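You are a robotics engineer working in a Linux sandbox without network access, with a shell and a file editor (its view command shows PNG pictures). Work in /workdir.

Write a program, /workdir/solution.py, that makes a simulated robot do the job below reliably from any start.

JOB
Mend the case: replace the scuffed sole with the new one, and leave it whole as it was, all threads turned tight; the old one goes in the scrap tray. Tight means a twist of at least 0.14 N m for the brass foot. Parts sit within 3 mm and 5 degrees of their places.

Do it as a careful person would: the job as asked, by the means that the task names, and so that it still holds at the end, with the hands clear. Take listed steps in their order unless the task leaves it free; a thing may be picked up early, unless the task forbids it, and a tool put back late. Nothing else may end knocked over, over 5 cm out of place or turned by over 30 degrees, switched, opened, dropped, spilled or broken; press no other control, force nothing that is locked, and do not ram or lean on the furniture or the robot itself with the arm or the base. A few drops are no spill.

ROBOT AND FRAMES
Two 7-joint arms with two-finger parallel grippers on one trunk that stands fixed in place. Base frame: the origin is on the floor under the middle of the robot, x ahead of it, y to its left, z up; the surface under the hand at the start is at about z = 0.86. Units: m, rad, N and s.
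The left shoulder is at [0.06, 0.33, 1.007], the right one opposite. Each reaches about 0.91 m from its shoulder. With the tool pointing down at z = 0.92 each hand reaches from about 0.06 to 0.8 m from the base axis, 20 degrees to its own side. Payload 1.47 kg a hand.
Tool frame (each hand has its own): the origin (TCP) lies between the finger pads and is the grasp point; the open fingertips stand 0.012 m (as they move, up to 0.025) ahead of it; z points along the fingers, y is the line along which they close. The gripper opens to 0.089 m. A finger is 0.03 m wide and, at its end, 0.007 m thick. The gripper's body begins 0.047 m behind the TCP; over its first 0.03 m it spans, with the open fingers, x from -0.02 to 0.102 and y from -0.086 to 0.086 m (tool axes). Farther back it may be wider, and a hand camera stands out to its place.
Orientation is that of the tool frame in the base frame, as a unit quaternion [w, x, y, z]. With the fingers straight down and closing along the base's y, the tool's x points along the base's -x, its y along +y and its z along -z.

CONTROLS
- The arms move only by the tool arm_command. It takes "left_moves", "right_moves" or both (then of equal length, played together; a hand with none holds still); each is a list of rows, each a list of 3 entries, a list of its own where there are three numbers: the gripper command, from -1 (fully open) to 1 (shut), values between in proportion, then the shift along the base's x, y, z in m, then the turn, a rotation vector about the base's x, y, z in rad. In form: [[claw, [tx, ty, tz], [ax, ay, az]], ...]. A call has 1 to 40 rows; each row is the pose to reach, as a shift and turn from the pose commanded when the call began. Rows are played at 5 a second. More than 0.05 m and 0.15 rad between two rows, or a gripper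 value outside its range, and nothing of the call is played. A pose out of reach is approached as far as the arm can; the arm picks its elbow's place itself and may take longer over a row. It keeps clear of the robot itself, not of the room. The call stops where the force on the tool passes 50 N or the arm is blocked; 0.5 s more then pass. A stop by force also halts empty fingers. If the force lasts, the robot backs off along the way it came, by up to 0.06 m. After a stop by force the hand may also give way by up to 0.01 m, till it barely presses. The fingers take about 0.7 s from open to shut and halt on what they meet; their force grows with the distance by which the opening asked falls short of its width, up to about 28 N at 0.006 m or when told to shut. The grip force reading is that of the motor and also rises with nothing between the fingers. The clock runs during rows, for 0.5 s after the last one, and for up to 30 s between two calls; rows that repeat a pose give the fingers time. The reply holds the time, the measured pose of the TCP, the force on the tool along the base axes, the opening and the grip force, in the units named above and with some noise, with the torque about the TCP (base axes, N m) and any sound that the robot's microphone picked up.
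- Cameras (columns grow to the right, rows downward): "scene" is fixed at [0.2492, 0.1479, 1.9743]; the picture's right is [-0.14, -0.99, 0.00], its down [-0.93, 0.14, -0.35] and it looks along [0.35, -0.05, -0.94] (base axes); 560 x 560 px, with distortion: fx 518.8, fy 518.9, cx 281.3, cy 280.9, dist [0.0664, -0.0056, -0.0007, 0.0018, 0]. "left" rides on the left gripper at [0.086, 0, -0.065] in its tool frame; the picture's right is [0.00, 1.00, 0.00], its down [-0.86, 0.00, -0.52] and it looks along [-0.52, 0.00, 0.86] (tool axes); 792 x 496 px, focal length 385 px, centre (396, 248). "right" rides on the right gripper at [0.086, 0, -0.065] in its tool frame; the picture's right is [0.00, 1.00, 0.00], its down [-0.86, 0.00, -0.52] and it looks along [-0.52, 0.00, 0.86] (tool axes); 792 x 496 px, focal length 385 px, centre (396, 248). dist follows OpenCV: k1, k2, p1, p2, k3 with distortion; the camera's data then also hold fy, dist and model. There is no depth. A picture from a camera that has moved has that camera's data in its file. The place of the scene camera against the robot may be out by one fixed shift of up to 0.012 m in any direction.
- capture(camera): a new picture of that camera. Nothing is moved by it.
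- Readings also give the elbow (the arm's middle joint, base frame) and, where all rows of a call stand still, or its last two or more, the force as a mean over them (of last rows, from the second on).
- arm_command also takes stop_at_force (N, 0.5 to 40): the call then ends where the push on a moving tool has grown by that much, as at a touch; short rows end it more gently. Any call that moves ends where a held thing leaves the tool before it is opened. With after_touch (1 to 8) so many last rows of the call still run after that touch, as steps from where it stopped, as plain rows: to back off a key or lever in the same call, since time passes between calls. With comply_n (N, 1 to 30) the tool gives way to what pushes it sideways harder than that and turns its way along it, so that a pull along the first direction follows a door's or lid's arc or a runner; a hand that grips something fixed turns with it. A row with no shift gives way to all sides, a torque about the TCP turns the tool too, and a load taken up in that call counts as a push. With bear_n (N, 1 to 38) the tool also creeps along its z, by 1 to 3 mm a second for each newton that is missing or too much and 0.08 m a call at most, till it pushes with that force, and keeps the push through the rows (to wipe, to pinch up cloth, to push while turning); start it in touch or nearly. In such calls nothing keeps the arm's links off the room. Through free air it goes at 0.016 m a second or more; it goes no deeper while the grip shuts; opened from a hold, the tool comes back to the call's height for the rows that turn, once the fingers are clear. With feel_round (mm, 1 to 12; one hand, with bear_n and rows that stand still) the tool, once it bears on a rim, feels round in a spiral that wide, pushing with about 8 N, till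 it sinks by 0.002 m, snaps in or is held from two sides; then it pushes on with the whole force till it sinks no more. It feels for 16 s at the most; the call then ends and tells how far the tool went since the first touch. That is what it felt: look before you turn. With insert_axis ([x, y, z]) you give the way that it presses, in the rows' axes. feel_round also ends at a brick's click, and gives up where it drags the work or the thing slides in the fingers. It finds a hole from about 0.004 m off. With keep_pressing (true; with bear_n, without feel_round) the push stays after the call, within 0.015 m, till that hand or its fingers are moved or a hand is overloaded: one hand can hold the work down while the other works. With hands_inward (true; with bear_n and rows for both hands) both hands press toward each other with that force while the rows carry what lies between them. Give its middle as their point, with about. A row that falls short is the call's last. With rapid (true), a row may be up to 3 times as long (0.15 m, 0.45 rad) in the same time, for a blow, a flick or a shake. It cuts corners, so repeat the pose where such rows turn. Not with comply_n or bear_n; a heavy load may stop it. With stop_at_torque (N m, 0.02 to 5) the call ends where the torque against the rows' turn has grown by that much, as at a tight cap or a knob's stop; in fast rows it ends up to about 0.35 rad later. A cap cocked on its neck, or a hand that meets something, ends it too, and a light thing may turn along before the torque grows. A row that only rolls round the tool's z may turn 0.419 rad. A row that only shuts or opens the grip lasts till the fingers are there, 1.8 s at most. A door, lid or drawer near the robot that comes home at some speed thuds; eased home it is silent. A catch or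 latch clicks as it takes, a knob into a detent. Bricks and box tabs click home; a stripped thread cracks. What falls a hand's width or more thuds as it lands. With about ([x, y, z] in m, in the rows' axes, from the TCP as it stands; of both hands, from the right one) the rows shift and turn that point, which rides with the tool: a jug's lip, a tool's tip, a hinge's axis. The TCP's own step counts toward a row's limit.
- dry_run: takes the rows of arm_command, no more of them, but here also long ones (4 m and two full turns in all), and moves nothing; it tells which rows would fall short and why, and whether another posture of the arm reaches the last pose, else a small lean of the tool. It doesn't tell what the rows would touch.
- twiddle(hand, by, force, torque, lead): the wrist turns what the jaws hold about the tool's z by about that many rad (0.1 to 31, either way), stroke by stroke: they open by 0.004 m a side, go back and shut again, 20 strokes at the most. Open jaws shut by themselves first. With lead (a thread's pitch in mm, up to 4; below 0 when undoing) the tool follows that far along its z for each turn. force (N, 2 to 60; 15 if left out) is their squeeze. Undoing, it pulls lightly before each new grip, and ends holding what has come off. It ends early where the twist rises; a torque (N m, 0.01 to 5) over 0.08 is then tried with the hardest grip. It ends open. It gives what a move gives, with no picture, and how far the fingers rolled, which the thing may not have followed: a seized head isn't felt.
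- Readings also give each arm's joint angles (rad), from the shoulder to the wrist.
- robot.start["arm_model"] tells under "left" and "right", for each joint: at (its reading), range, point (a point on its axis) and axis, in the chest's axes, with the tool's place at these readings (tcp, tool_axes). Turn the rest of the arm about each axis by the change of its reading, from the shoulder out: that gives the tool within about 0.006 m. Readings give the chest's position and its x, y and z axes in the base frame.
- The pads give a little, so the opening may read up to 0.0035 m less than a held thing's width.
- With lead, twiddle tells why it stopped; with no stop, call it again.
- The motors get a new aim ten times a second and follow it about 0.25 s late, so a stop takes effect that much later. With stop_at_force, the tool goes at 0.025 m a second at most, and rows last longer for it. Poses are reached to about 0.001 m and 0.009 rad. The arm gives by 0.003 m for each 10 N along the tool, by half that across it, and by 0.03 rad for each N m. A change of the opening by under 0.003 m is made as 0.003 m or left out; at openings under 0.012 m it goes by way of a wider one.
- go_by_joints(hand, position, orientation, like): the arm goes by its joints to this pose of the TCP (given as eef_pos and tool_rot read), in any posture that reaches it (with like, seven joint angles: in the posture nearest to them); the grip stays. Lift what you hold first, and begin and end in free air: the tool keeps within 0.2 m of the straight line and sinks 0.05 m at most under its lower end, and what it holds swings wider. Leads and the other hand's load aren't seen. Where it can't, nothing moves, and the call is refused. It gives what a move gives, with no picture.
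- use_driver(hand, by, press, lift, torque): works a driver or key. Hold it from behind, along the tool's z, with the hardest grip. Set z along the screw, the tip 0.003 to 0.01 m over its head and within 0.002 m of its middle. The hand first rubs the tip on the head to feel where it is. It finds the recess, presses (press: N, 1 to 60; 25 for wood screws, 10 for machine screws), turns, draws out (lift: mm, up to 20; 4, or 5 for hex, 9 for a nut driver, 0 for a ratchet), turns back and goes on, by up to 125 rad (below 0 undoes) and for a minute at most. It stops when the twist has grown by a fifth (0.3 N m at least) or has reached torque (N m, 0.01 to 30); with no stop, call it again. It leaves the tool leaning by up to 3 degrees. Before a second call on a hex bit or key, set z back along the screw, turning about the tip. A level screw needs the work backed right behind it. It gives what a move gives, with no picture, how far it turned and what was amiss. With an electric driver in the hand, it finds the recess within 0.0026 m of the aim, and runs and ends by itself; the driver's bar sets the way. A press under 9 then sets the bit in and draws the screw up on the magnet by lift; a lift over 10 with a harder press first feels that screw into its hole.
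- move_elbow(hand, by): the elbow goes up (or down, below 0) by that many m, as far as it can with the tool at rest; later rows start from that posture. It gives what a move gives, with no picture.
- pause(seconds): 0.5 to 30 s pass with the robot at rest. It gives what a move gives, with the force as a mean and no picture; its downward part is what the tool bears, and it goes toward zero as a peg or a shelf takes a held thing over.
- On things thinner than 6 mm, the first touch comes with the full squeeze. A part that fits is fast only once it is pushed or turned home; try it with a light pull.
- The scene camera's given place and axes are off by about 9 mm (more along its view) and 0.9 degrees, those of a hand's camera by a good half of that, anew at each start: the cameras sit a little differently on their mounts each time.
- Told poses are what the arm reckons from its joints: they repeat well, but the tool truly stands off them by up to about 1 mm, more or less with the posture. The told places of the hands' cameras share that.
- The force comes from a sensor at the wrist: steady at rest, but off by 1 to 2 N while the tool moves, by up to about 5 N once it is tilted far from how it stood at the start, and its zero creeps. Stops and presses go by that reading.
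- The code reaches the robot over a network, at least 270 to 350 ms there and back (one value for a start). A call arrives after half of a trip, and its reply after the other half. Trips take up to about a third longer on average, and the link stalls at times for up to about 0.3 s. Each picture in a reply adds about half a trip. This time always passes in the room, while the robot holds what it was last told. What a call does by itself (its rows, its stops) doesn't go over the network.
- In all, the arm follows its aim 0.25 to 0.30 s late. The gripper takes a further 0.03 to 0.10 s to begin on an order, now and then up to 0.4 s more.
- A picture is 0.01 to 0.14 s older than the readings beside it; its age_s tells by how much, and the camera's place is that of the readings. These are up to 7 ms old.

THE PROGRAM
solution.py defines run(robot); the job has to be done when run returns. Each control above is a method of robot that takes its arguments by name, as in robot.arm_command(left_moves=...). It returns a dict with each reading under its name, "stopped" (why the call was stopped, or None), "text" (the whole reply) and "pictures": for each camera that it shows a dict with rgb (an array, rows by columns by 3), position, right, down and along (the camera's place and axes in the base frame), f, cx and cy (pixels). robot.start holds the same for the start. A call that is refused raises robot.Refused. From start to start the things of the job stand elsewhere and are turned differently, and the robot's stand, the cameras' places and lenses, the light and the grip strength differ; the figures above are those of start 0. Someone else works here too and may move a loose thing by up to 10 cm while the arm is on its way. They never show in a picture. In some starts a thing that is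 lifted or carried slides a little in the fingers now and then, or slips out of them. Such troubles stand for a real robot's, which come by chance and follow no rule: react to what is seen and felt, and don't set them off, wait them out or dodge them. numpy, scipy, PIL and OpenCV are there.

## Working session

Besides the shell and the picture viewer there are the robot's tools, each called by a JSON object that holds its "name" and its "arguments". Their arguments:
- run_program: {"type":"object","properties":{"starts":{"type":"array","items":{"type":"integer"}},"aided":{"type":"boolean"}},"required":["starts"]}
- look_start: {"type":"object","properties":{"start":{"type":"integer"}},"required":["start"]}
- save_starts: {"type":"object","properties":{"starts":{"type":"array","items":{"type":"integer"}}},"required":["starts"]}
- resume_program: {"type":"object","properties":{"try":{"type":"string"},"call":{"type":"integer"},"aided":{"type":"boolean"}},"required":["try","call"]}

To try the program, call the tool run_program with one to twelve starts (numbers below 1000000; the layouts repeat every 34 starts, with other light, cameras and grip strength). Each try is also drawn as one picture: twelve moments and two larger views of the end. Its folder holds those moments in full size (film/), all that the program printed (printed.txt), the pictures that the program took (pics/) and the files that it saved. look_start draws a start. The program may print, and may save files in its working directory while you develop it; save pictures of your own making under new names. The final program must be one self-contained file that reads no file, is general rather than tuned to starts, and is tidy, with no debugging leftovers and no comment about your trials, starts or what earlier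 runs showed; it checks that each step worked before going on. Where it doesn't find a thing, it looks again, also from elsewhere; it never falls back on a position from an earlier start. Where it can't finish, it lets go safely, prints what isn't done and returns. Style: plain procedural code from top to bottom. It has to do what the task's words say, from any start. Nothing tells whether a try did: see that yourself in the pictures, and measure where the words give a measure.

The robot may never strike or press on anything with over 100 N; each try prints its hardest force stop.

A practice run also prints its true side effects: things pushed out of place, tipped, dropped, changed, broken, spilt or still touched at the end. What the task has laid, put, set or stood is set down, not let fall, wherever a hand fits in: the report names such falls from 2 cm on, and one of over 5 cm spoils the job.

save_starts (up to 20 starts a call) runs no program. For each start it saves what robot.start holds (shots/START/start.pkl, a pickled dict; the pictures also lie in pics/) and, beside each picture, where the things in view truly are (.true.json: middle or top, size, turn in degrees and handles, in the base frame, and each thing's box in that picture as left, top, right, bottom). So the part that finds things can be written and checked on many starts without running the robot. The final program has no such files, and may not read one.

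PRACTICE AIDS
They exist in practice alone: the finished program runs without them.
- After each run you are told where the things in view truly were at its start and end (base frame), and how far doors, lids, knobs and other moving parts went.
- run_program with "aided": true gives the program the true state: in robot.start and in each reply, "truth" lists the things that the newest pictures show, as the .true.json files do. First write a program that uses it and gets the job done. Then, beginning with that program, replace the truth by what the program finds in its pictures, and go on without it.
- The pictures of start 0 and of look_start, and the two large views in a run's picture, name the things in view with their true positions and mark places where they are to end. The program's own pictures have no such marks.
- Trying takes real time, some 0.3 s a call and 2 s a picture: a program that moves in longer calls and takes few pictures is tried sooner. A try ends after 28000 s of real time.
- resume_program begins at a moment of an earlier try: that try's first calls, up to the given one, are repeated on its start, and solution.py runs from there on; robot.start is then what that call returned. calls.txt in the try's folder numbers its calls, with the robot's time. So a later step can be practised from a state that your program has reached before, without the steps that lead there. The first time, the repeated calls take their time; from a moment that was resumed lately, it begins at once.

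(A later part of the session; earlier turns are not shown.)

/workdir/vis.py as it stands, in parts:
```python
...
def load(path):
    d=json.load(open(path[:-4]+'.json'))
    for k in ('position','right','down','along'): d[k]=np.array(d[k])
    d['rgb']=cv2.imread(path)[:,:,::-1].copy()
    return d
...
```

```bash
cd /workdir; ls runs; grep -E "wall|real" runs/*/printed.txt | tail -16; grep -v '^\[\]' runs/007*/printed.txt | cut -c1-200
```

```text
004_start0
005_start0
006_start0
007_start13
007_start32
007_start4
runs/006_start0/printed.txt:real 238.91039204597473
runs/007_start13/printed.txt:wall 1798832387.386732
runs/007_start13/printed.txt:survey real 9 sim 7
runs/007_start13/printed.txt:cal real 23 sim 20
runs/007_start13/printed.txt:undo real 56 sim 37
runs/007_start13/printed.txt:end real 146 sim 70
runs/007_start32/printed.txt:wall 1798832387.3692098
runs/007_start32/printed.txt:survey real 15 sim 14
runs/007_start32/printed.txt:cal real 29 sim 28
runs/007_start32/printed.txt:undo real 67 sim 46
runs/007_start32/printed.txt:end real 166 sim 81
runs/007_start4/printed.txt:wall 1798832387.3716052
runs/007_start4/printed.txt:survey real 9 sim 6
runs/007_start4/printed.txt:cal real 22 sim 20
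runs/007_start4/printed.txt:undo real 61 sim 37
runs/007_start4/printed.txt:end real 161 sim 73
runs/007_start13/printed.txt:wall 1798832387.386732
runs/007_start13/printed.txt: #1 t=2.7 p=[0.2201 0.36   1.2496] yaw=40.0 tilt=0.26 F=[0.1, 0.0, 0.3] T=[0.0, 0.01, 0.0] gap=0.0887 gf=0.0 j7=-1.95 stop=None
runs/007_start13/printed.txt: #1 t=2.7 p=[ 0.2204 -0.1994  1.2502] yaw=0.1 tilt=0.00 F=[0.2, 0.1, 0.2] T=[-0.01, 0.03, 0.01] gap=0.0887 gf=0.0 j7=-2.48 stop=None
runs/007_start13/printed.txt: #4 t=6.6 p=[0.4802 0.4198 1.2004] yaw=40.1 tilt=0.49 F=[0.0, 0.1, 0.0] T=[-0.02, 0.0, 0.0] gap=0.0887 gf=0.0 j7=-2.44 stop=None
runs/007_start13/printed.txt: #4 t=6.6 p=[ 0.479  -0.1505  1.2012] yaw=0.1 tilt=0.00 F=[-0.2, 0.0, 0.3] T=[0.0, -0.02, 0.01] gap=0.0887 gf=0.1 j7=-2.74 stop=None
runs/007_start13/printed.txt:survey real 9 sim 7
runs/007_start13/printed.txt: #8 t=11.0 p=[0.4263 0.216  1.1201] yaw=0.0 tilt=0.26 F=[-0.1, 0.0, -0.1] T=[0.0, -0.01, 0.0] gap=0.0887 gf=0.0 j7=-2.52 stop=None
runs/007_start13/printed.txt: #8 t=11.0 p=[ 0.3012 -0.3994  1.1492] yaw=-34.6 tilt=0.26 F=[-0.1, 0.0, 0.0] T=[0.0, -0.01, 0.0] gap=0.0887 gf=0.0 j7=-2.49 stop=None
runs/007_start13/printed.txt: #10 t=13.7 p=[0.4556 0.2146 1.0498] yaw=0.1 tilt=0.00 F=[0.3, 0.4, 0.2] T=[-0.05, 0.05, 0.0] gap=0.0887 gf=0.0 j7=-2.56 stop=None
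runs/007_start13/printed.txt: #12 t=15.9 p=[0.4562 0.2142 1.0498] yaw=90.2 tilt=0.11 F=[-0.2, 0.3, -0.2] T=[-0.05, -0.03, 0.0] gap=0.0887 gf=0.0 j7=-1.11 stop=None
runs/007_start13/printed.txt: #14 t=18.2 p=[0.4557 0.2141 1.0501] yaw=-179.8 tilt=0.41 F=[0.1, 0.1, -0.4] T=[-0.01, 0.02, 0.0] gap=0.0887 gf=0.2 j7=0.40 stop=None
runs/007_start13/printed.txt: #16 t=20.5 p=[0.4554 0.214  1.0498] yaw=-90.0 tilt=0.57 F=[-0.1, 0.3, -0.1] T=[-0.05, -0.03, 0.0] gap=0.0887 gf=0.1 j7=1.92 stop=None
runs/007_start13/printed.txt:cal real 23 sim 20
runs/007_start13/printed.txt: #18 t=22.9 p=[0.4088 0.297  1.0303] yaw=174.8 tilt=0.16 F=[0.1, 0.3, -0.1] T=[-0.04, 0.02, 0.0] gap=0.0343 gf=0.1 j7=0.31 stop=None
runs/007_start13/printed.txt: #20 t=25.2 p=[0.409  0.297  0.9978] yaw=174.6 tilt=0.00 F=[0.1, 0.1, -0.2] T=[-0.01, 0.02, 0.0] gap=0.0343 gf=0.0 j7=0.30 stop=None
runs/007_start13/printed.txt:shut #22 t=27.3 p=[0.4091 0.2973 0.998 ] yaw=174.6 tilt=0.11 F=[0.1, 1.0, 0.1] T=[0.05, 0.04, -0.11] gap=0.0221 gf=27.9 j7=0.30 stop=None
runs/007_start13/printed.txt:undo #23 t=28.5 p=[0.4091 0.2973 0.998 ] yaw=176.3 tilt=0.11 F=[0.1, 0.9, 0.0] T=[-0.02, -0.04, -0.16] gap=0.0221 gf=28.1 j7=0.33 stop=None
runs/007_start13/printed.txt:undo #24 t=29.8 p=[0.4091 0.2973 0.998 ] yaw=178.7 tilt=0.11 F=[-0.4, 0.3, 0.3] T=[0.04, -0.06, -0.18] gap=0.0221 gf=27.9 j7=0.37 stop=None
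runs/007_start13/printed.txt:undo #25 t=31.0 p=[0.4091 0.2972 0.998 ] yaw=-178.9 tilt=0.16 F=[-0.4, 0.3, 0.4] T=[-0.07, -0.05, -0.12] gap=0.0221 gf=28.1 j7=0.41 stop=None
runs/007_start13/printed.txt:undo #26 t=32.2 p=[0.4091 0.2972 0.998 ] yaw=-176.7 tilt=0.16 F=[-0.3, 0.5, 0.1] T=[-0.11, -0.04, -0.11] gap=0.0221 gf=28.0 j7=0.44 stop=None
runs/007_start13/printed.txt:undo #27 t=33.4 p=[0.409  0.2972 0.998 ] yaw=-174.3 tilt=0.16 F=[-0.5, -0.1, 0.4] T=[-0.04, -0.07, -0.13] gap=0.0221 gf=28.1 j7=0.47 stop=None
runs/007_start13/printed.txt:undo #28 t=34.6 p=[0.409  0.2972 0.998 ] yaw=-172.0 tilt=0.16 F=[-0.7, 0.0, 0.4] T=[0.12, -0.09, -0.08] gap=0.0218 gf=28.4 j7=0.51 stop=None
runs/007_start13/printed.txt:undo #29 t=35.8 p=[0.409  0.2971 0.998 ] yaw=-169.6 tilt=0.11 F=[0.2, -0.2, 0.1] T=[0.07, -0.04, 0.02] gap=0.0218 gf=27.1 j7=0.55 stop=None
runs/007_start13/printed.txt:undo #30 t=37.0 p=[0.4089 0.2971 0.998 ] yaw=-167.5 tilt=0.11 F=[-0.5, -0.4, 0.1] T=[-0.01, -0.11, -0.04] gap=0.0218 gf=27.9 j7=0.58 stop=None
runs/007_start13/printed.txt:undo real 56 sim 37
runs/007_start13/printed.txt:fast #31 t=39.1 p=[0.4099 0.2968 0.9985] yaw=-52.2 tilt=0.11 F=[3.2, -1.5, 0.2] T=[-0.03, 0.02, 0.0] gap=0.0211 gf=28.0 j7=2.44 stop=None
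runs/007_start13/printed.txt:back #32 t=41.1 p=[0.4088 0.2969 0.998 ] yaw=-155.8 tilt=0.11 F=[0.1, -0.9, -0.1] T=[0.0, -0.09, 0.04] gap=0.0211 gf=27.8 j7=0.77 stop=None
runs/007_start13/printed.txt:tight #33 t=42.3 p=[0.4088 0.2969 0.998 ] yaw=-158.4 tilt=0.16 F=[-0.6, -0.1, 0.3] T=[0.12, -0.04, 0.13] gap=0.0211 gf=28.1 j7=0.73 stop=None
runs/007_start13/printed.txt:tight #34 t=43.5 p=[0.4088 0.2969 0.998 ] yaw=-161.1 tilt=0.11 F=[-2.5, 1.4, 0.9] T=[0.0, 0.0, 0.17] gap=0.0211 gf=27.9 j7=0.68 stop=None
runs/007_start13/printed.txt:tight #35 t=44.7 p=[0.4089 0.297  0.998 ] yaw=-163.8 tilt=0.11 F=[0.1, 0.1, 0.6] T=[-0.04, -0.05, 0.15] gap=0.0211 gf=27.8 j7=0.64 stop=None
runs/007_start13/printed.txt:tight #36 t=46.0 p=[0.409 0.297 0.998] yaw=-166.7 tilt=0.11 F=[0.2, 0.1, 0.0] T=[-0.08, 0.0, 0.24] gap=0.0218 gf=28.2 j7=0.59 stop=None
runs/007_start13/printed.txt:tight #37 t=47.2 p=[0.409  0.2971 0.998 ] yaw=-169.4 tilt=0.11 F=[-0.2, 0.0, 0.1] T=[0.06, -0.03, 0.17] gap=0.0218 gf=27.6 j7=0.55 stop=None
runs/007_start13/printed.txt:tight #38 t=48.4 p=[0.4091 0.2971 0.9979] yaw=-172.5 tilt=0.11 F=[0.0, -0.1, 0.2] T=[-0.1, -0.01, 0.21] gap=0.0218 gf=27.4 j7=0.50 stop=None
runs/007_start13/printed.txt:tight #39 t=49.6 p=[0.4092 0.2971 0.9979] yaw=-175.3 tilt=0.11 F=[0.0, 0.1, 0.4] T=[0.04, -0.04, 0.25] gap=0.0218 gf=27.8 j7=0.46 stop=None
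runs/007_start13/printed.txt:tight #40 t=50.8 p=[0.4092 0.2971 0.9979] yaw=-178.4 tilt=0.23 F=[0.2, 0.3, 0.3] T=[-0.01, 0.01, 0.24] gap=0.0221 gf=28.2 j7=0.41 stop=None
runs/007_start13/printed.txt:tight #41 t=52.0 p=[0.4091 0.2972 0.9979] yaw=178.6 tilt=0.23 F=[-0.4, 0.3, 0.4] T=[-0.13, 0.01, 0.14] gap=0.0221 gf=27.1 j7=0.38 stop=None
runs/007_start13/printed.txt:tight #42 t=53.2 p=[0.4092 0.2972 0.9978] yaw=175.9 tilt=0.11 F=[0.0, 0.1, 0.2] T=[-0.17, -0.06, 0.14] gap=0.0221 gf=27.9 j7=0.33 stop=None
runs/007_start13/printed.txt:tight #43 t=54.5 p=[0.4093 0.2972 0.9978] yaw=172.8 tilt=0.26 F=[0.1, -0.1, -0.1] T=[0.05, -0.04, 0.12] gap=0.0221 gf=27.9 j7=0.28 stop=None
runs/007_start13/printed.txt:tight #44 t=55.7 p=[0.4092 0.2972 0.9978] yaw=170.2 tilt=0.23 F=[-0.2, 0.5, 0.2] T=[0.01, -0.03, 0.11] gap=0.0218 gf=28.2 j7=0.24 stop=None
runs/007_start13/printed.txt:tight #45 t=56.9 p=[0.4091 0.2972 0.9978] yaw=167.3 tilt=0.23 F=[0.0, 0.6, 0.6] T=[-0.07, -0.02, 0.04] gap=0.0218 gf=27.6 j7=0.19 stop=None
runs/007_start13/printed.txt:tight #46 t=58.1 p=[0.4092 0.2972 0.9978] yaw=164.4 tilt=0.23 F=[-0.2, 0.1, -0.1] T=[0.01, -0.04, 0.12] gap=0.0211 gf=27.8 j7=0.15 stop=None
runs/007_start13/printed.txt:tight #47 t=59.3 p=[0.4092 0.2973 0.9977] yaw=161.8 tilt=0.23 F=[-0.1, -0.1, -0.1] T=[-0.07, -0.01, 0.22] gap=0.0211 gf=28.3 j7=0.11 stop=None
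runs/007_start13/printed.txt:tight #48 t=60.5 p=[0.4092 0.2973 0.9977] yaw=159.1 tilt=0.23 F=[-0.2, 0.2, 0.1] T=[-0.12, 0.04, 0.22] gap=0.0218 gf=27.7 j7=0.07 stop=None
runs/007_start13/printed.txt:tight #49 t=61.7 p=[0.4092 0.2973 0.9977] yaw=156.1 tilt=0.26 F=[-0.4, -0.1, 0.3] T=[0.03, -0.09, 0.15] gap=0.0218 gf=28.0 j7=0.02 stop=None
runs/007_start13/printed.txt:tight #50 t=63.0 p=[0.4096 0.2976 0.9977] yaw=153.2 tilt=0.23 F=[-1.0, 1.9, 0.4] T=[-0.04, 0.08, 0.23] gap=0.0221 gf=28.0 j7=-0.03 stop=None
runs/007_start13/printed.txt:tight #51 t=64.2 p=[0.4097 0.2975 0.9978] yaw=150.5 tilt=0.36 F=[0.6, 3.0, 0.2] T=[0.04, -0.04, 0.23] gap=0.0221 gf=28.2 j7=-0.07 stop=None
runs/007_start13/printed.txt:tight #52 t=65.4 p=[0.4098 0.2975 0.9978] yaw=147.4 tilt=0.23 F=[0.8, 2.9, 0.3] T=[0.02, 0.02, 0.14] gap=0.0221 gf=27.7 j7=-0.11 stop=None
runs/007_start13/printed.txt:tight #53 t=66.6 p=[0.41   0.2973 0.9978] yaw=144.5 tilt=0.26 F=[0.9, 3.0, 0.2] T=[-0.06, 0.01, 0.16] gap=0.0221 gf=28.1 j7=-0.15 stop=None
runs/007_start13/printed.txt:tight #54 t=67.8 p=[0.41   0.297  0.9979] yaw=141.6 tilt=0.16 F=[2.0, 2.6, 0.2] T=[-0.05, 0.07, 0.11] gap=0.0221 gf=27.7 j7=-0.20 stop=None
runs/007_start13/printed.txt:tight #55 t=69.0 p=[0.4097 0.2972 0.9979] yaw=138.5 tilt=0.32 F=[-0.1, 0.7, -0.2] T=[-0.1, -0.02, 0.06] gap=0.0218 gf=28.2 j7=-0.25 stop=None
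runs/007_start13/printed.txt:tight #56 t=70.2 p=[0.4094 0.2972 0.9978] yaw=135.6 tilt=0.26 F=[1.8, 2.4, -0.1] T=[0.09, -0.07, 0.07] gap=0.0218 gf=27.8 j7=-0.29 stop=None
runs/007_start13/printed.txt:    brass foot [([0.409, 0.297, 0.98], -93.0, 0), ([0.408, 0.133, 0.98], -90.0, 0), ([0.504, 0.297, 0.98], -90.0, 0), ([0.503, 0.133, 0.98], -90.0, 0)]
runs/007_start13/printed.txt:    guard rim [([0.456, 0.215, 0.968], -90.0, 0)]
runs/007_start13/printed.txt:end real 146 sim 70
runs/007_start32/printed.txt:wall 1798832387.3692098
runs/007_start32/printed.txt: #2 t=9.7 p=[0.2211 0.3599 1.2499] yaw=39.9 tilt=0.00 F=[0.1, -0.1, 0.3] T=[0.01, 0.03, 0.0] gap=0.0888 gf=0.1 j7=-1.92 stop=None
runs/007_start32/printed.txt: #2 t=9.7 p=[ 0.22   -0.2001  1.2502] yaw=-0.1 tilt=0.32 F=[-0.1, -0.1, -0.1] T=[0.01, 0.0, 0.01] gap=0.0888 gf=0.0 j7=-2.24 stop=None
runs/007_start32/printed.txt: #5 t=13.8 p=[0.4795 0.4201 1.1999] yaw=40.5 tilt=0.26 F=[-0.1, -0.1, 0.0] T=[0.01, -0.02, 0.0] gap=0.0888 gf=0.1 j7=-2.36 stop=None
runs/007_start32/printed.txt: #5 t=13.8 p=[ 0.4792 -0.1501  1.2006] yaw=0.1 tilt=0.23 F=[0.0, -0.1, 0.0] T=[0.01, 0.0, 0.0] gap=0.0888 gf=0.1 j7=-2.76 stop=None
runs/007_start32/printed.txt:survey real 15 sim 14
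runs/007_start32/printed.txt: #9 t=18.8 p=[0.5459 0.0948 1.1194] yaw=-3.2 tilt=0.16 F=[0.1, 0.1, 0.1] T=[-0.02, 0.01, 0.0] gap=0.0888 gf=0.0 j7=-2.44 stop=None
runs/007_start32/printed.txt: #9 t=18.8 p=[ 0.3002 -0.4009  1.1498] yaw=-34.3 tilt=0.26 F=[0.0, 0.1, 0.0] T=[-0.02, 0.02, 0.0] gap=0.0888 gf=0.1 j7=-2.26 stop=None
runs/007_start32/printed.txt: #11 t=20.8 p=[0.5766 0.0957 1.05  ] yaw=-3.0 tilt=0.26 F=[-0.1, -0.2, 0.0] T=[0.03, -0.03, 0.0] gap=0.0888 gf=0.1 j7=-2.44 stop=None
runs/007_start32/printed.txt: #13 t=23.2 p=[0.5768 0.0958 1.0508] yaw=87.2 tilt=0.47 F=[0.0, -0.3, -0.2] T=[0.04, 0.01, 0.0] gap=0.0888 gf=0.2 j7=-0.95 stop=None
runs/007_start32/printed.txt: #15 t=25.7 p=[0.5765 0.096  1.0515] yaw=177.3 tilt=0.51 F=[-0.4, -0.1, 0.3] T=[0.01, -0.06, 0.0] gap=0.0888 gf=0.0 j7=0.63 stop=None
runs/007_start32/printed.txt: #17 t=28.2 p=[0.5761 0.0958 1.0507] yaw=-92.8 tilt=0.47 F=[0.0, 0.0, 0.1] T=[0.0, -0.01, 0.0] gap=0.0888 gf=0.1 j7=2.20 stop=None
runs/007_start32/printed.txt:cal real 29 sim 28
runs/007_start32/printed.txt: #19 t=30.7 p=[0.5338 0.1798 1.0302] yaw=161.9 tilt=0.00 F=[0.3, 0.1, 0.4] T=[0.01, 0.02, 0.01] gap=0.0340 gf=0.1 j7=0.37 stop=None
runs/007_start32/printed.txt: #21 t=33.1 p=[0.532  0.1783 0.998 ] yaw=162.4 tilt=0.16 F=[-0.1, 0.1, 0.3] T=[-0.01, -0.02, 0.0] gap=0.0340 gf=0.1 j7=0.39 stop=None
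runs/007_start32/printed.txt:shut #23 t=35.3 p=[0.5323 0.1791 0.998 ] yaw=162.5 tilt=0.26 F=[0.0, 2.7, 0.3] T=[-0.09, -0.03, 0.03] gap=0.0212 gf=27.8 j7=0.39 stop=None
runs/007_start32/printed.txt:undo #24 t=36.5 p=[0.5326 0.1789 0.998 ] yaw=164.1 tilt=0.26 F=[-0.8, 2.9, 0.2] T=[0.11, 0.03, -0.18] gap=0.0212 gf=28.1 j7=0.42 stop=None
runs/007_start32/printed.txt:undo #25 t=37.9 p=[0.5326 0.1789 0.998 ] yaw=166.6 tilt=0.23 F=[0.2, 1.3, 0.0] T=[0.23, 0.0, -0.18] gap=0.0216 gf=27.7 j7=0.46 stop=None
runs/007_start32/printed.txt:undo #26 t=39.1 p=[0.5326 0.1789 0.998 ] yaw=169.2 tilt=0.11 F=[-0.6, 0.2, 0.2] T=[0.16, -0.01, -0.12] gap=0.0216 gf=27.9 j7=0.49 stop=None
runs/007_start32/printed.txt:undo #27 t=40.4 p=[0.5326 0.1789 0.998 ] yaw=171.4 tilt=0.11 F=[0.3, 0.3, 0.1] T=[-0.13, -0.05, -0.12] gap=0.0216 gf=28.3 j7=0.52 stop=None
runs/007_start32/printed.txt:undo #28 t=41.7 p=[0.5326 0.1789 0.998 ] yaw=173.9 tilt=0.11 F=[0.5, -0.4, 0.1] T=[-0.03, -0.08, -0.09] gap=0.0216 gf=28.2 j7=0.56 stop=None
runs/007_start32/printed.txt:undo #29 t=43.0 p=[0.5326 0.1788 0.998 ] yaw=176.2 tilt=0.00 F=[-0.5, -0.4, 0.4] T=[0.09, 0.03, 0.01] gap=0.0216 gf=27.6 j7=0.59 stop=None
runs/007_start32/printed.txt:undo #30 t=44.3 p=[0.5326 0.1788 0.998 ] yaw=178.7 tilt=0.00 F=[-0.2, -0.5, -0.1] T=[0.15, 0.03, -0.02] gap=0.0216 gf=28.0 j7=0.63 stop=None
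runs/007_start32/printed.txt:undo #31 t=45.6 p=[0.5326 0.1788 0.998 ] yaw=-179.3 tilt=0.00 F=[-0.3, 0.3, 0.0] T=[-0.01, 0.03, -0.01] gap=0.0216 gf=28.1 j7=0.66 stop=None
runs/007_start32/printed.txt:undo real 67 sim 46
runs/007_start32/printed.txt:fast #32 t=47.7 p=[0.533  0.1784 0.9982] yaw=-64.3 tilt=0.32 F=[2.7, 0.8, 0.1] T=[-0.01, 0.0, 0.02] gap=0.0216 gf=27.0 j7=2.45 stop=None
runs/007_start32/printed.txt:back #33 t=49.8 p=[0.5321 0.1786 0.9981] yaw=-167.6 tilt=0.26 F=[-0.2, 0.5, 0.1] T=[0.03, -0.04, -0.03] gap=0.0212 gf=27.2 j7=0.83 stop=None
runs/007_start32/printed.txt:tight #34 t=51.0 p=[0.5322 0.1786 0.9981] yaw=-170.5 tilt=0.23 F=[-3.0, 2.3, 1.1] T=[-0.03, -0.05, 0.02] gap=0.0212 gf=28.4 j7=0.78 stop=None
runs/007_start32/printed.txt:tight #35 t=52.4 p=[0.5322 0.1787 0.9981] yaw=-173.3 tilt=0.34 F=[-2.9, 2.5, 1.0] T=[0.02, -0.05, 0.02] gap=0.0212 gf=28.3 j7=0.74 stop=None
runs/007_start32/printed.txt:tight #36 t=53.6 p=[0.5322 0.1786 0.9981] yaw=-176.2 tilt=0.26 F=[-3.2, 2.8, 0.7] T=[-0.04, 0.02, 0.02] gap=0.0212 gf=27.9 j7=0.70 stop=None
runs/007_start32/printed.txt:tight #37 t=54.9 p=[0.5322 0.1787 0.9981] yaw=-178.9 tilt=0.32 F=[-2.8, 2.9, 0.9] T=[-0.06, 0.01, 0.02] gap=0.0212 gf=27.9 j7=0.66 stop=None
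runs/007_start32/printed.txt:tight #38 t=56.2 p=[0.5323 0.1787 0.9981] yaw=178.2 tilt=0.26 F=[-2.5, 2.4, 1.1] T=[-0.02, -0.02, 0.03] gap=0.0212 gf=27.8 j7=0.62 stop=None
runs/007_start32/printed.txt:tight #39 t=57.5 p=[0.5324 0.1787 0.9981] yaw=175.4 tilt=0.23 F=[-2.1, 2.2, 1.0] T=[-0.02, 0.0, 0.06] gap=0.0212 gf=27.9 j7=0.58 stop=None
runs/007_start32/printed.txt:tight #40 t=58.8 p=[0.5324 0.1788 0.9981] yaw=172.7 tilt=0.36 F=[-2.3, 2.6, 0.8] T=[0.01, 0.0, 0.1] gap=0.0212 gf=27.8 j7=0.53 stop=None
runs/007_start32/printed.txt:tight #41 t=60.0 p=[0.5325 0.1787 0.9981] yaw=169.8 tilt=0.23 F=[-2.1, 2.6, 1.0] T=[-0.01, 0.01, 0.11] gap=0.0212 gf=28.4 j7=0.49 stop=None
runs/007_start32/printed.txt:tight #42 t=61.3 p=[0.5326 0.1788 0.9981] yaw=166.9 tilt=0.36 F=[-2.0, 1.9, 0.8] T=[0.04, 0.07, 0.17] gap=0.0212 gf=28.2 j7=0.45 stop=None
runs/007_start32/printed.txt:tight #43 t=62.6 p=[0.5328 0.1787 0.9981] yaw=164.1 tilt=0.32 F=[0.1, 0.3, -0.2] T=[0.01, 0.01, 0.2] gap=0.0212 gf=27.5 j7=0.41 stop=None
runs/007_start32/printed.txt:tight #44 t=63.9 p=[0.5325 0.1788 0.9981] yaw=161.4 tilt=0.26 F=[1.9, 1.6, -0.1] T=[-0.01, 0.02, 0.17] gap=0.0216 gf=28.0 j7=0.37 stop=None
runs/007_start32/printed.txt:tight #45 t=65.2 p=[0.5327 0.1787 0.9981] yaw=158.5 tilt=0.11 F=[-1.0, 2.7, 0.6] T=[0.1, -0.07, 0.24] gap=0.0216 gf=27.7 j7=0.33 stop=None
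runs/007_start32/printed.txt:tight #46 t=66.5 p=[0.5326 0.1787 0.9981] yaw=155.8 tilt=0.34 F=[0.0, 0.8, 0.2] T=[0.0, 0.1, 0.25] gap=0.0216 gf=27.6 j7=0.29 stop=None
runs/007_start32/printed.txt:tight #47 t=67.8 p=[0.5326 0.1788 0.9981] yaw=152.8 tilt=0.36 F=[-0.3, 0.0, 0.0] T=[0.1, -0.02, 0.19] gap=0.0216 gf=28.6 j7=0.24 stop=None
runs/007_start32/printed.txt:tight #48 t=69.1 p=[0.5326 0.1788 0.9981] yaw=149.9 tilt=0.36 F=[0.2, -0.3, 0.0] T=[-0.01, 0.02, 0.24] gap=0.0220 gf=27.7 j7=0.20 stop=None
runs/007_start32/printed.txt:tight #49 t=70.3 p=[0.5327 0.1788 0.998 ] yaw=146.8 tilt=0.23 F=[-2.3, 2.0, 0.9] T=[0.04, 0.03, 0.18] gap=0.0220 gf=28.1 j7=0.15 stop=None
runs/007_start32/printed.txt:tight #50 t=71.7 p=[0.5324 0.179  0.998 ] yaw=144.0 tilt=0.34 F=[-1.5, 2.2, 0.5] T=[0.13, 0.04, 0.14] gap=0.0220 gf=28.2 j7=0.11 stop=None
runs/007_start32/printed.txt:tight #51 t=73.0 p=[0.5329 0.1787 0.998 ] yaw=141.0 tilt=0.16 F=[-0.7, 2.4, 0.2] T=[-0.05, 0.08, 0.12] gap=0.0220 gf=27.5 j7=0.07 stop=None
runs/007_start32/printed.txt:tight #52 t=74.3 p=[0.5326 0.1789 0.998 ] yaw=138.1 tilt=0.23 F=[1.4, 2.4, 0.0] T=[0.05, 0.0, 0.13] gap=0.0216 gf=28.3 j7=0.02 stop=None
runs/007_start32/printed.txt:tight #53 t=75.6 p=[0.5327 0.1787 0.998 ] yaw=135.3 tilt=0.69 F=[2.5, 1.5, -0.1] T=[0.13, -0.06, 0.03] gap=0.0216 gf=28.2 j7=-0.02 stop=None
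runs/007_start32/printed.txt:tight #54 t=76.9 p=[0.5327 0.1789 0.998 ] yaw=132.4 tilt=0.26 F=[-0.3, 3.8, 0.2] T=[0.04, -0.01, 0.06] gap=0.0212 gf=27.6 j7=-0.07 stop=None
runs/007_start32/printed.txt:tight #55 t=78.2 p=[0.5325 0.179  0.998 ] yaw=129.8 tilt=0.47 F=[1.7, 2.5, -0.2] T=[0.03, -0.02, 0.21] gap=0.0212 gf=28.0 j7=-0.10 stop=None
runs/007_start32/printed.txt:tight #56 t=79.4 p=[0.5328 0.1787 0.998 ] yaw=127.1 tilt=0.34 F=[1.9, 1.8, -0.1] T=[0.03, 0.05, 0.24] gap=0.0216 gf=27.5 j7=-0.14 stop=None
runs/007_start32/printed.txt:tight #57 t=80.7 p=[0.5327 0.1788 0.9981] yaw=124.1 tilt=0.34 F=[0.0, 1.7, 0.5] T=[0.01, 0.13, 0.19] gap=0.0216 gf=28.8 j7=-0.19 stop=None
runs/007_start32/printed.txt:    brass foot [([0.532, 0.178, 0.98], -95.0, 0), ([0.525, 0.015, 0.98], -93.0, 0), ([0.627, 0.174, 0.98], -93.0, 0), ([0.619, 0.01, 0.98], -93.0, 0)]
runs/007_start32/printed.txt:    guard rim [([0.576, 0.094, 0.968], -93.0, 0)]
runs/007_start32/printed.txt:end real 166 sim 81
runs/007_start4/printed.txt:wall 1798832387.3716052
runs/007_start4/printed.txt: #1 t=2.0 p=[0.2201 0.3602 1.2498] yaw=40.1 tilt=0.41 F=[0.1, 0.1, -0.3] T=[-0.02, 0.01, 0.01] gap=0.0888 gf=0.1 j7=-2.06 stop=None
runs/007_start4/printed.txt: #1 t=2.0 p=[ 0.2196 -0.201   1.2497] yaw=-0.0 tilt=0.16 F=[-0.3, 0.3, -0.2] T=[-0.03, -0.05, -0.01] gap=0.0888 gf=0.1 j7=-2.50 stop=None
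runs/007_start4/printed.txt: #4 t=6.2 p=[0.4798 0.4199 1.2004] yaw=40.0 tilt=0.49 F=[0.3, 0.2, -0.2] T=[-0.04, 0.02, 0.0] gap=0.0888 gf=0.0 j7=-2.55 stop=None
runs/007_start4/printed.txt: #4 t=6.2 p=[ 0.4789 -0.1487  1.2014] yaw=-0.0 tilt=0.11 F=[-0.2, -0.1, -0.5] T=[0.01, -0.03, 0.0] gap=0.0888 gf=0.0 j7=-2.74 stop=None
runs/007_start4/printed.txt:survey real 9 sim 6
runs/007_start4/printed.txt: #8 t=10.2 p=[0.5829 0.2135 1.1192] yaw=6.1 tilt=0.41 F=[0.1, -0.4, -0.2] T=[0.03, 0.01, 0.0] gap=0.0888 gf=0.1 j7=-2.98 stop=None
runs/007_start4/printed.txt: #8 t=10.2 p=[ 0.2999 -0.4006  1.1492] yaw=-34.4 tilt=0.34 F=[-0.2, 0.1, -0.1] T=[-0.01, -0.02, 0.0] gap=0.0888 gf=0.0 j7=-2.52 stop=None
runs/007_start4/printed.txt: #10 t=12.2 p=[0.6128 0.2158 1.0493] yaw=6.1 tilt=0.23 F=[0.3, -0.4, 0.0] T=[0.04, 0.05, 0.0] gap=0.0888 gf=0.0 j7=-3.02 stop=None
runs/007_start4/printed.txt: #12 t=14.6 p=[0.6133 0.2151 1.0503] yaw=96.0 tilt=0.16 F=[-0.2, 0.2, -0.1] T=[-0.04, -0.04, 0.01] gap=0.0888 gf=0.1 j7=-1.55 stop=None
runs/007_start4/printed.txt: #14 t=17.2 p=[0.6134 0.2155 1.0502] yaw=-173.8 tilt=0.34 F=[0.0, -0.3, -0.1] T=[0.04, -0.02, 0.0] gap=0.0888 gf=0.0 j7=-0.10 stop=None
runs/007_start4/printed.txt: #16 t=19.5 p=[0.6136 0.2156 1.0499] yaw=-83.8 tilt=0.26 F=[0.2, 0.3, -0.3] T=[-0.03, 0.01, 0.0] gap=0.0888 gf=0.0 j7=1.37 stop=None
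runs/007_start4/printed.txt:cal real 22 sim 20
runs/007_start4/printed.txt: #18 t=22.1 p=[0.5566 0.2912 1.0305] yaw=175.4 tilt=0.32 F=[-0.2, 0.5, -0.2] T=[-0.07, -0.04, 0.0] gap=0.0340 gf=0.0 j7=-0.41 stop=None
runs/007_start4/printed.txt: #20 t=24.6 p=[0.5572 0.2906 0.9982] yaw=175.5 tilt=0.36 F=[0.2, 0.3, -0.4] T=[-0.05, 0.02, 0.01] gap=0.0340 gf=0.1 j7=-0.42 stop=None
runs/007_start4/printed.txt:shut #22 t=26.6 p=[0.5572 0.2907 0.9981] yaw=175.5 tilt=0.26 F=[0.3, 0.2, -0.1] T=[0.14, 0.01, -0.04] gap=0.0216 gf=27.4 j7=-0.42 stop=None
runs/007_start4/printed.txt:undo #23 t=27.9 p=[0.5572 0.2907 0.9981] yaw=177.5 tilt=0.26 F=[0.1, 0.4, -0.1] T=[0.14, 0.07, -0.18] gap=0.0216 gf=28.3 j7=-0.39 stop=None
runs/007_start4/printed.txt:undo #24 t=29.3 p=[0.5572 0.2907 0.9981] yaw=179.8 tilt=0.26 F=[-0.5, -0.2, 0.1] T=[-0.06, -0.14, -0.11] gap=0.0216 gf=28.4 j7=-0.36 stop=None
runs/007_start4/printed.txt:undo #25 t=30.6 p=[0.5572 0.2907 0.9981] yaw=-177.8 tilt=0.16 F=[-0.1, 0.2, 0.0] T=[-0.17, -0.03, -0.02] gap=0.0216 gf=27.9 j7=-0.32 stop=None
runs/007_start4/printed.txt:undo #26 t=32.0 p=[0.5572 0.2907 0.9981] yaw=-175.6 tilt=0.16 F=[0.1, 0.2, 0.0] T=[0.0, 0.13, -0.02] gap=0.0216 gf=27.7 j7=-0.29 stop=None
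runs/007_start4/printed.txt:undo #27 t=33.3 p=[0.5572 0.2908 0.9981] yaw=-173.0 tilt=0.16 F=[-0.2, 0.1, -0.1] T=[-0.09, 0.03, 0.05] gap=0.0216 gf=27.9 j7=-0.25 stop=None
runs/007_start4/printed.txt:undo #28 t=34.6 p=[0.5572 0.2908 0.9981] yaw=-170.8 tilt=0.16 F=[0.8, -0.1, 0.1] T=[0.07, 0.02, -0.02] gap=0.0216 gf=28.5 j7=-0.21 stop=None
runs/007_start4/printed.txt:undo #29 t=35.9 p=[0.5571 0.2908 0.9981] yaw=-168.5 tilt=0.16 F=[0.3, 0.1, -0.3] T=[-0.04, 0.03, 0.0] gap=0.0216 gf=28.2 j7=-0.18 stop=None
runs/007_start4/printed.txt:undo #30 t=37.2 p=[0.5571 0.2908 0.9981] yaw=-166.1 tilt=0.16 F=[0.1, 0.3, 0.4] T=[0.01, -0.02, 0.0] gap=0.0216 gf=27.7 j7=-0.15 stop=None
runs/007_start4/printed.txt:undo real 61 sim 37
runs/007_start4/printed.txt:fast #31 t=39.4 p=[0.5567 0.2907 0.9985] yaw=-51.1 tilt=0.11 F=[-2.9, -0.8, -0.1] T=[0.02, 0.02, -0.01] gap=0.0216 gf=28.3 j7=1.66 stop=None
runs/007_start4/printed.txt:back #32 t=41.5 p=[0.5575 0.2906 0.9982] yaw=-154.8 tilt=0.32 F=[0.7, 0.3, -0.2] T=[-0.03, 0.02, -0.01] gap=0.0216 gf=27.8 j7=0.02 stop=None
runs/007_start4/printed.txt:tight #33 t=42.8 p=[0.5576 0.2905 0.9982] yaw=-157.5 tilt=0.26 F=[0.5, 0.1, 0.1] T=[-0.02, 0.04, 0.02] gap=0.0216 gf=28.0 j7=-0.02 stop=None
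runs/007_start4/printed.txt:tight #34 t=44.1 p=[0.5576 0.2905 0.9982] yaw=-160.5 tilt=0.36 F=[0.2, 0.0, 0.2] T=[-0.04, 0.0, 0.01] gap=0.0216 gf=28.0 j7=-0.06 stop=None
runs/007_start4/printed.txt:tight #35 t=45.5 p=[0.5576 0.2905 0.9982] yaw=-163.0 tilt=0.36 F=[0.3, 0.5, 0.2] T=[-0.06, 0.01, 0.0] gap=0.0216 gf=28.0 j7=-0.10 stop=None
runs/007_start4/printed.txt:tight #36 t=46.8 p=[0.5576 0.2904 0.9981] yaw=-166.0 tilt=0.36 F=[0.5, 0.1, 0.0] T=[0.03, -0.04, 0.01] gap=0.0216 gf=27.5 j7=-0.14 stop=None
runs/007_start4/printed.txt:tight #37 t=48.1 p=[0.5576 0.2904 0.9981] yaw=-168.9 tilt=0.36 F=[0.2, 0.3, 0.3] T=[-0.04, -0.02, 0.01] gap=0.0216 gf=28.7 j7=-0.19 stop=None
runs/007_start4/printed.txt:tight #38 t=49.5 p=[0.5576 0.2904 0.9981] yaw=-171.9 tilt=0.36 F=[-0.3, 0.2, -0.1] T=[-0.05, 0.01, 0.03] gap=0.0216 gf=27.9 j7=-0.23 stop=None
runs/007_start4/printed.txt:tight #39 t=50.8 p=[0.5576 0.2904 0.9981] yaw=-174.5 tilt=0.36 F=[0.5, -0.1, 0.2] T=[0.08, 0.09, 0.04] gap=0.0216 gf=27.5 j7=-0.27 stop=None
runs/007_start4/printed.txt:tight #40 t=52.1 p=[0.5577 0.2904 0.9981] yaw=-177.4 tilt=0.51 F=[0.9, 0.1, -0.2] T=[0.01, 0.05, 0.08] gap=0.0212 gf=27.7 j7=-0.31 stop=None
runs/007_start4/printed.txt:tight #41 t=53.5 p=[0.5577 0.2904 0.9981] yaw=179.8 tilt=0.41 F=[0.1, 0.3, 0.2] T=[-0.06, 0.01, 0.15] gap=0.0212 gf=27.8 j7=-0.36 stop=None
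runs/007_start4/printed.txt:tight #42 t=54.8 p=[0.5577 0.2903 0.9981] yaw=177.1 tilt=0.47 F=[0.3, 0.1, 0.4] T=[-0.04, 0.04, 0.16] gap=0.0212 gf=27.4 j7=-0.40 stop=None
runs/007_start4/printed.txt:tight #43 t=56.0 p=[0.5577 0.2903 0.9981] yaw=174.3 tilt=0.51 F=[0.3, -0.3, 0.4] T=[0.01, -0.05, 0.18] gap=0.0212 gf=27.6 j7=-0.44 stop=None
runs/007_start4/printed.txt:tight #44 t=57.4 p=[0.5578 0.2903 0.9981] yaw=171.2 tilt=0.36 F=[0.6, -0.2, 0.0] T=[0.02, -0.05, 0.21] gap=0.0212 gf=28.1 j7=-0.48 stop=None
runs/007_start4/printed.txt:tight #45 t=58.7 p=[0.5579 0.2902 0.9981] yaw=168.6 tilt=0.36 F=[0.4, -0.2, -0.1] T=[0.08, -0.07, 0.24] gap=0.0216 gf=28.3 j7=-0.52 stop=None
runs/007_start4/printed.txt:tight #46 t=60.0 p=[0.5575 0.2902 0.9981] yaw=165.9 tilt=0.36 F=[0.7, -0.2, 0.1] T=[0.0, -0.09, 0.24] gap=0.0216 gf=28.2 j7=-0.56 stop=None
runs/007_start4/printed.txt:tight #47 t=61.3 p=[0.5576 0.2902 0.9981] yaw=162.6 tilt=0.26 F=[0.4, -0.3, -0.1] T=[0.06, 0.0, 0.28] gap=0.0216 gf=28.4 j7=-0.61 stop=None
runs/007_start4/printed.txt:tight #48 t=62.6 p=[0.5576 0.2902 0.9981] yaw=160.0 tilt=0.26 F=[-0.3, -0.2, 0.2] T=[-0.01, -0.07, 0.26] gap=0.0220 gf=27.7 j7=-0.65 stop=None
runs/007_start4/printed.txt:tight #49 t=64.0 p=[0.5576 0.2902 0.998 ] yaw=157.0 tilt=0.26 F=[-0.1, -0.4, -0.1] T=[-0.04, 0.01, 0.19] gap=0.0220 gf=27.9 j7=-0.70 stop=None
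runs/007_start4/printed.txt:tight #50 t=65.3 p=[0.5577 0.2901 0.998 ] yaw=154.0 tilt=0.32 F=[0.2, 0.1, -0.6] T=[-0.14, 0.05, 0.16] gap=0.0220 gf=28.2 j7=-0.74 stop=None
runs/007_start4/printed.txt:tight #51 t=66.6 p=[0.5574 0.2903 0.9981] yaw=151.0 tilt=0.26 F=[-0.9, -0.3, 0.2] T=[0.0, -0.09, 0.11] gap=0.0220 gf=27.9 j7=-0.78 stop=None
runs/007_start4/printed.txt:tight #52 t=68.0 p=[0.5574 0.2902 0.9981] yaw=148.4 tilt=0.26 F=[-0.3, -0.1, 0.0] T=[-0.09, 0.03, 0.09] gap=0.0220 gf=28.5 j7=-0.82 stop=None
runs/007_start4/printed.txt:tight #53 t=69.3 p=[0.5574 0.2902 0.998 ] yaw=145.6 tilt=0.32 F=[-0.4, -0.3, -0.1] T=[0.07, -0.09, 0.11] gap=0.0216 gf=28.3 j7=-0.86 stop=None
runs/007_start4/printed.txt:tight #54 t=70.6 p=[0.5575 0.2901 0.998 ] yaw=142.4 tilt=0.41 F=[-0.8, 0.2, 0.1] T=[-0.06, -0.15, 0.08] gap=0.0216 gf=28.4 j7=-0.90 stop=None
runs/007_start4/printed.txt:tight #55 t=72.0 p=[0.5575 0.2902 0.998 ] yaw=139.6 tilt=0.46 F=[0.1, -0.1, 0.2] T=[-0.11, -0.06, 0.13] gap=0.0212 gf=28.0 j7=-0.95 stop=None
runs/007_start4/printed.txt:tight #56 t=73.3 p=[0.5575 0.2901 0.998 ] yaw=137.0 tilt=0.36 F=[0.1, -0.5, 0.0] T=[-0.01, -0.03, 0.24] gap=0.0212 gf=27.7 j7=-0.98 stop=None
runs/007_start4/printed.txt:    brass foot [([0.557, 0.291, 0.98], -86.0, 0), ([0.575, 0.128, 0.98], -84.0, 0), ([0.652, 0.301, 0.98], -84.0, 0), ([0.67, 0.138, 0.98], -84.0, 0)]
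runs/007_start4/printed.txt:    guard rim [([0.613, 0.214, 0.968], -84.0, 0)]
runs/007_start4/printed.txt:end real 161 sim 73
```

```bash
cd /workdir; ls runs/007_start32 | tr '\n' ' '; python3 -c "
import cv2,numpy as np,pickle,glob
fs=sorted(glob.glob('runs/007_start32/*.pkl'))
ims=[pickle.load(open(f,'rb'))['rgb'][:,:,::-1] for f in fs if 'scene' not in f]
ims=[cv2.resize(i,(528,330),interpolation=cv2.INTER_AREA) for i in ims]
cv2.imwrite('pics/z.png',np.vstack([np.hstack(ims[i:i+3]) for i in (0,3,6)]))
"
```

```text
01_near_left.pkl 02_near_right.pkl 03_far_left.pkl 04_far_right.pkl 05_far_scene.pkl 06_cal_left.pkl 07_cal_left.pkl 08_cal_left.pkl 09_cal_left.pkl 10_cal_left.pkl 11_foot_left.pkl 12_foot_left.pkl 13_end_left.pkl calls.txt film film.png pics printed.txt solution.py 
```

View /workdir/pics/z.png

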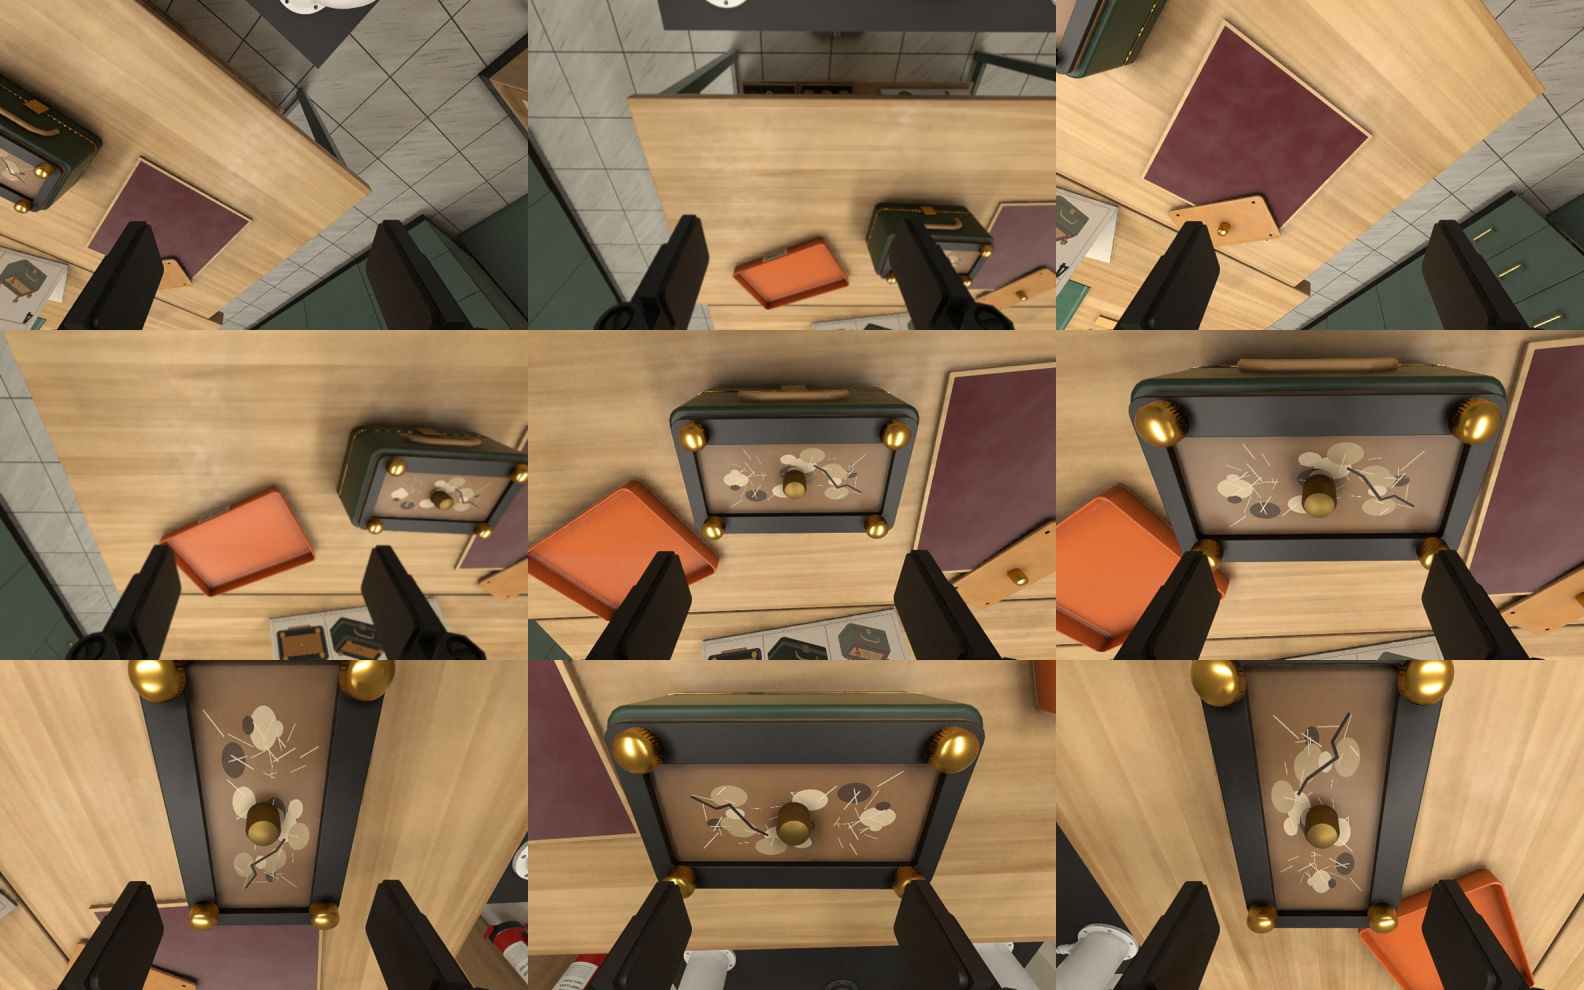

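```bash
cd /workdir; cat > cal.py <<'E'
import numpy as np, cv2, pickle, glob
from scipy.spatial.transform import Rotation as Rot
from scipy.optimize import least_squares
def cam_of(p,fix):
    R=np.array([p['right'],p['down'],p['along']]).T
    return R@Rot.from_rotvec(fix[3:6]).as_matrix(), p['position']+R@fix[:3]
def project(p,fix,P):
    R,c=cam_of(p,fix); Q=(P-c)@R
    return Q[...,:2]/Q[...,2:]*p['f']+[p['cx'],p['cy']]
def lift(p,fix,uv,z):
    R,c=cam_of(p,fix); d=np.concatenate([(uv-[p['cx'],p['cy']])/p['f'],np.ones(uv.shape[:-1]+(1,))],-1)@R.T
    return c+d*((z-c[2])/d[...,2:])
def grid(c,a,z,hx,hy,res):
    u,v=np.meshgrid(np.arange(-hx,hx+res/2,res),np.arange(-hy,hy+res/2,res))
    return np.stack([c[0]+u*np.cos(a)-v*np.sin(a),c[1]+u*np.sin(a)+v*np.cos(a),u*0+z],-1)
def warp(p,fix,G,img=None):
    uv=project(p,fix,G).astype(np.float32)
    return cv2.remap(p['rgb'] if img is None else img,uv[...,0],uv[...,1],cv2.INTER_LINEAR)
def calibrate(pics,c,a,z=0.965,verbose=True):
    fix=np.zeros(6); res=0.0004; h=16
    for reach in (55,8,4):
        G=grid(c,a,z,0.115,0.07,res)
        ims=[cv2.GaussianBlur(cv2.cvtColor(warp(p,fix,G),cv2.COLOR_RGB2GRAY).astype(np.float32),(0,0),1.0) for p in pics]
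        u,v=np.meshgrid(np.arange(G.shape[1])*res-0.115,np.arange(G.shape[0])*res-0.07)
        mask=((abs(u)<0.07)&(abs(v)<0.028)&(abs(u)>0.021)).astype(np.uint8)
        pts=cv2.goodFeaturesToTrack(ims[1],60,0.02,8,mask=mask,blockSize=9).reshape(-1,2).astype(int)
        obs=[]
        for k,(x,y) in enumerate(pts):
            t=ims[1][y-h:y+h+1,x-h:x+h+1]
            for i,im in enumerate(ims):
                m=cv2.matchTemplate(im[y-h-reach:y+h+reach+1,x-h-reach:x+h+reach+1],t,cv2.TM_CCOEFF_NORMED)
                j,l=np.unravel_index(m.argmax(),m.shape)
                if m[j,l]<0.8 or min(j,l)==0 or max(j,l)==2*reach: continue
                dx=(m[j,l-1]-m[j,l+1])/(2*(m[j,l-1]+m[j,l+1]-2*m[j,l])); dy=(m[j-1,l]-m[j+1,l])/(2*(m[j-1,l]+m[j+1,l]-2*m[j,l]))
                P=G[y,x]+(l+dx-reach)*(G[0,1]-G[0,0])+(j+dy-reach)*(G[1,0]-G[0,0])
                obs.append((k,i,*project(pics[i],fix,P)))
        obs=np.array(obs); K=obs[:,0].astype(int); I=obs[:,1].astype(int)
        def resid(f):
            P=np.zeros((len(obs),2))
            for i,p in enumerate(pics): P[I==i]=lift(p,f,obs[I==i,2:],z)[:,:2]
            M=np.stack([np.bincount(K,P[:,d])/np.maximum(1,np.bincount(K)) for d in (0,1)],-1)
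            return np.r_[(P-M[K]).ravel()/0.0003, f[:3]/0.005, f[3:]/0.01]
        s=least_squares(resid,fix,loss='cauchy',x_scale=0.001); fix=s.x
        if verbose: print(reach,len(obs),np.bincount(I),'fix',np.round(fix[:3]*1000,2),np.round(np.degrees(fix[3:]),2),'med %.2f'%(np.median(abs(s.fun))*0.3))
    return fix,ims
if __name__=='__main__':
    out=[]
    for d in sorted(glob.glob('runs/007*')):
        pics=[pickle.load(open(f,'rb')) for f in sorted(glob.glob(d+'/*cal_left.pkl'))]
        t=pics[0]['truth']; F=np.array([x['centre'] for x in t if x['name']=='brass foot']); c=F.mean(0)
        e=(F[1]-F[0]+F[3]-F[2]); a=np.arctan2(e[1],e[0])
        fix,ims=calibrate(pics,c,a)
        pickle.dump((fix,c,a),open(d+'/fix.pk','wb'))
        if not out:
            G=grid(c,a,0.972,0.12,0.075,0.0003)
            out=[warp(p,fix,G) for p in pics[1:]]
            for im in out:
                for x in (-.103,-.082,0,.082,.103): cv2.line(im,(int(400+x/.0003),0),(int(400+x/.0003),500),(0,255,255),1)
                for y in (-.0605,-.0475,0,.0475,.0605): cv2.line(im,(0,int(round(250+y/.0003))),(800,int(round(250+y/.0003))),(0,255,255),1)
    cv2.imwrite('pics/z.png',np.vstack([np.hstack(out[:2]),np.hstack(out[2:])])[:,:,::-1])
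E
time python3 cal.py
```

```text
55 293 [60 60 57 60 56] fix [-1.76 -1.53  8.5 ] [ 0.42 -0.47  0.42] med 0.11
8 294 [60 60 59 60 55] fix [-1.77 -1.57  8.06] [ 0.4  -0.46  0.38] med 0.11
4 294 [60 60 59 60 55] fix [-1.8  -1.56  8.01] [ 0.41 -0.45  0.3 ] med 0.10
55 293 [60 60 57 59 57] fix [-0.27  0.32  1.99] [-0.16  0.12  0.18] med 0.06
8 294 [60 60 57 59 58] fix [-0.24  0.36  1.88] [-0.15  0.11  0.21] med 0.05
4 292 [59 60 57 58 58] fix [-0.24  0.35  1.85] [-0.15  0.1   0.23] med 0.05
55 293 [60 60 58 60 55] fix [ 0.16 -0.72  0.54] [ 0.02  0.3  -0.45] med 0.07
8 295 [60 60 58 60 57] fix [ 0.18 -0.71  0.66] [ 0.03  0.3  -0.52] med 0.06
4 295 [60 60 58 60 57] fix [ 0.15 -0.7   0.77] [ 0.03  0.31 -0.53] med 0.06
real	0m1.701s
user	0m1.657s
sys	0m0.167s
```

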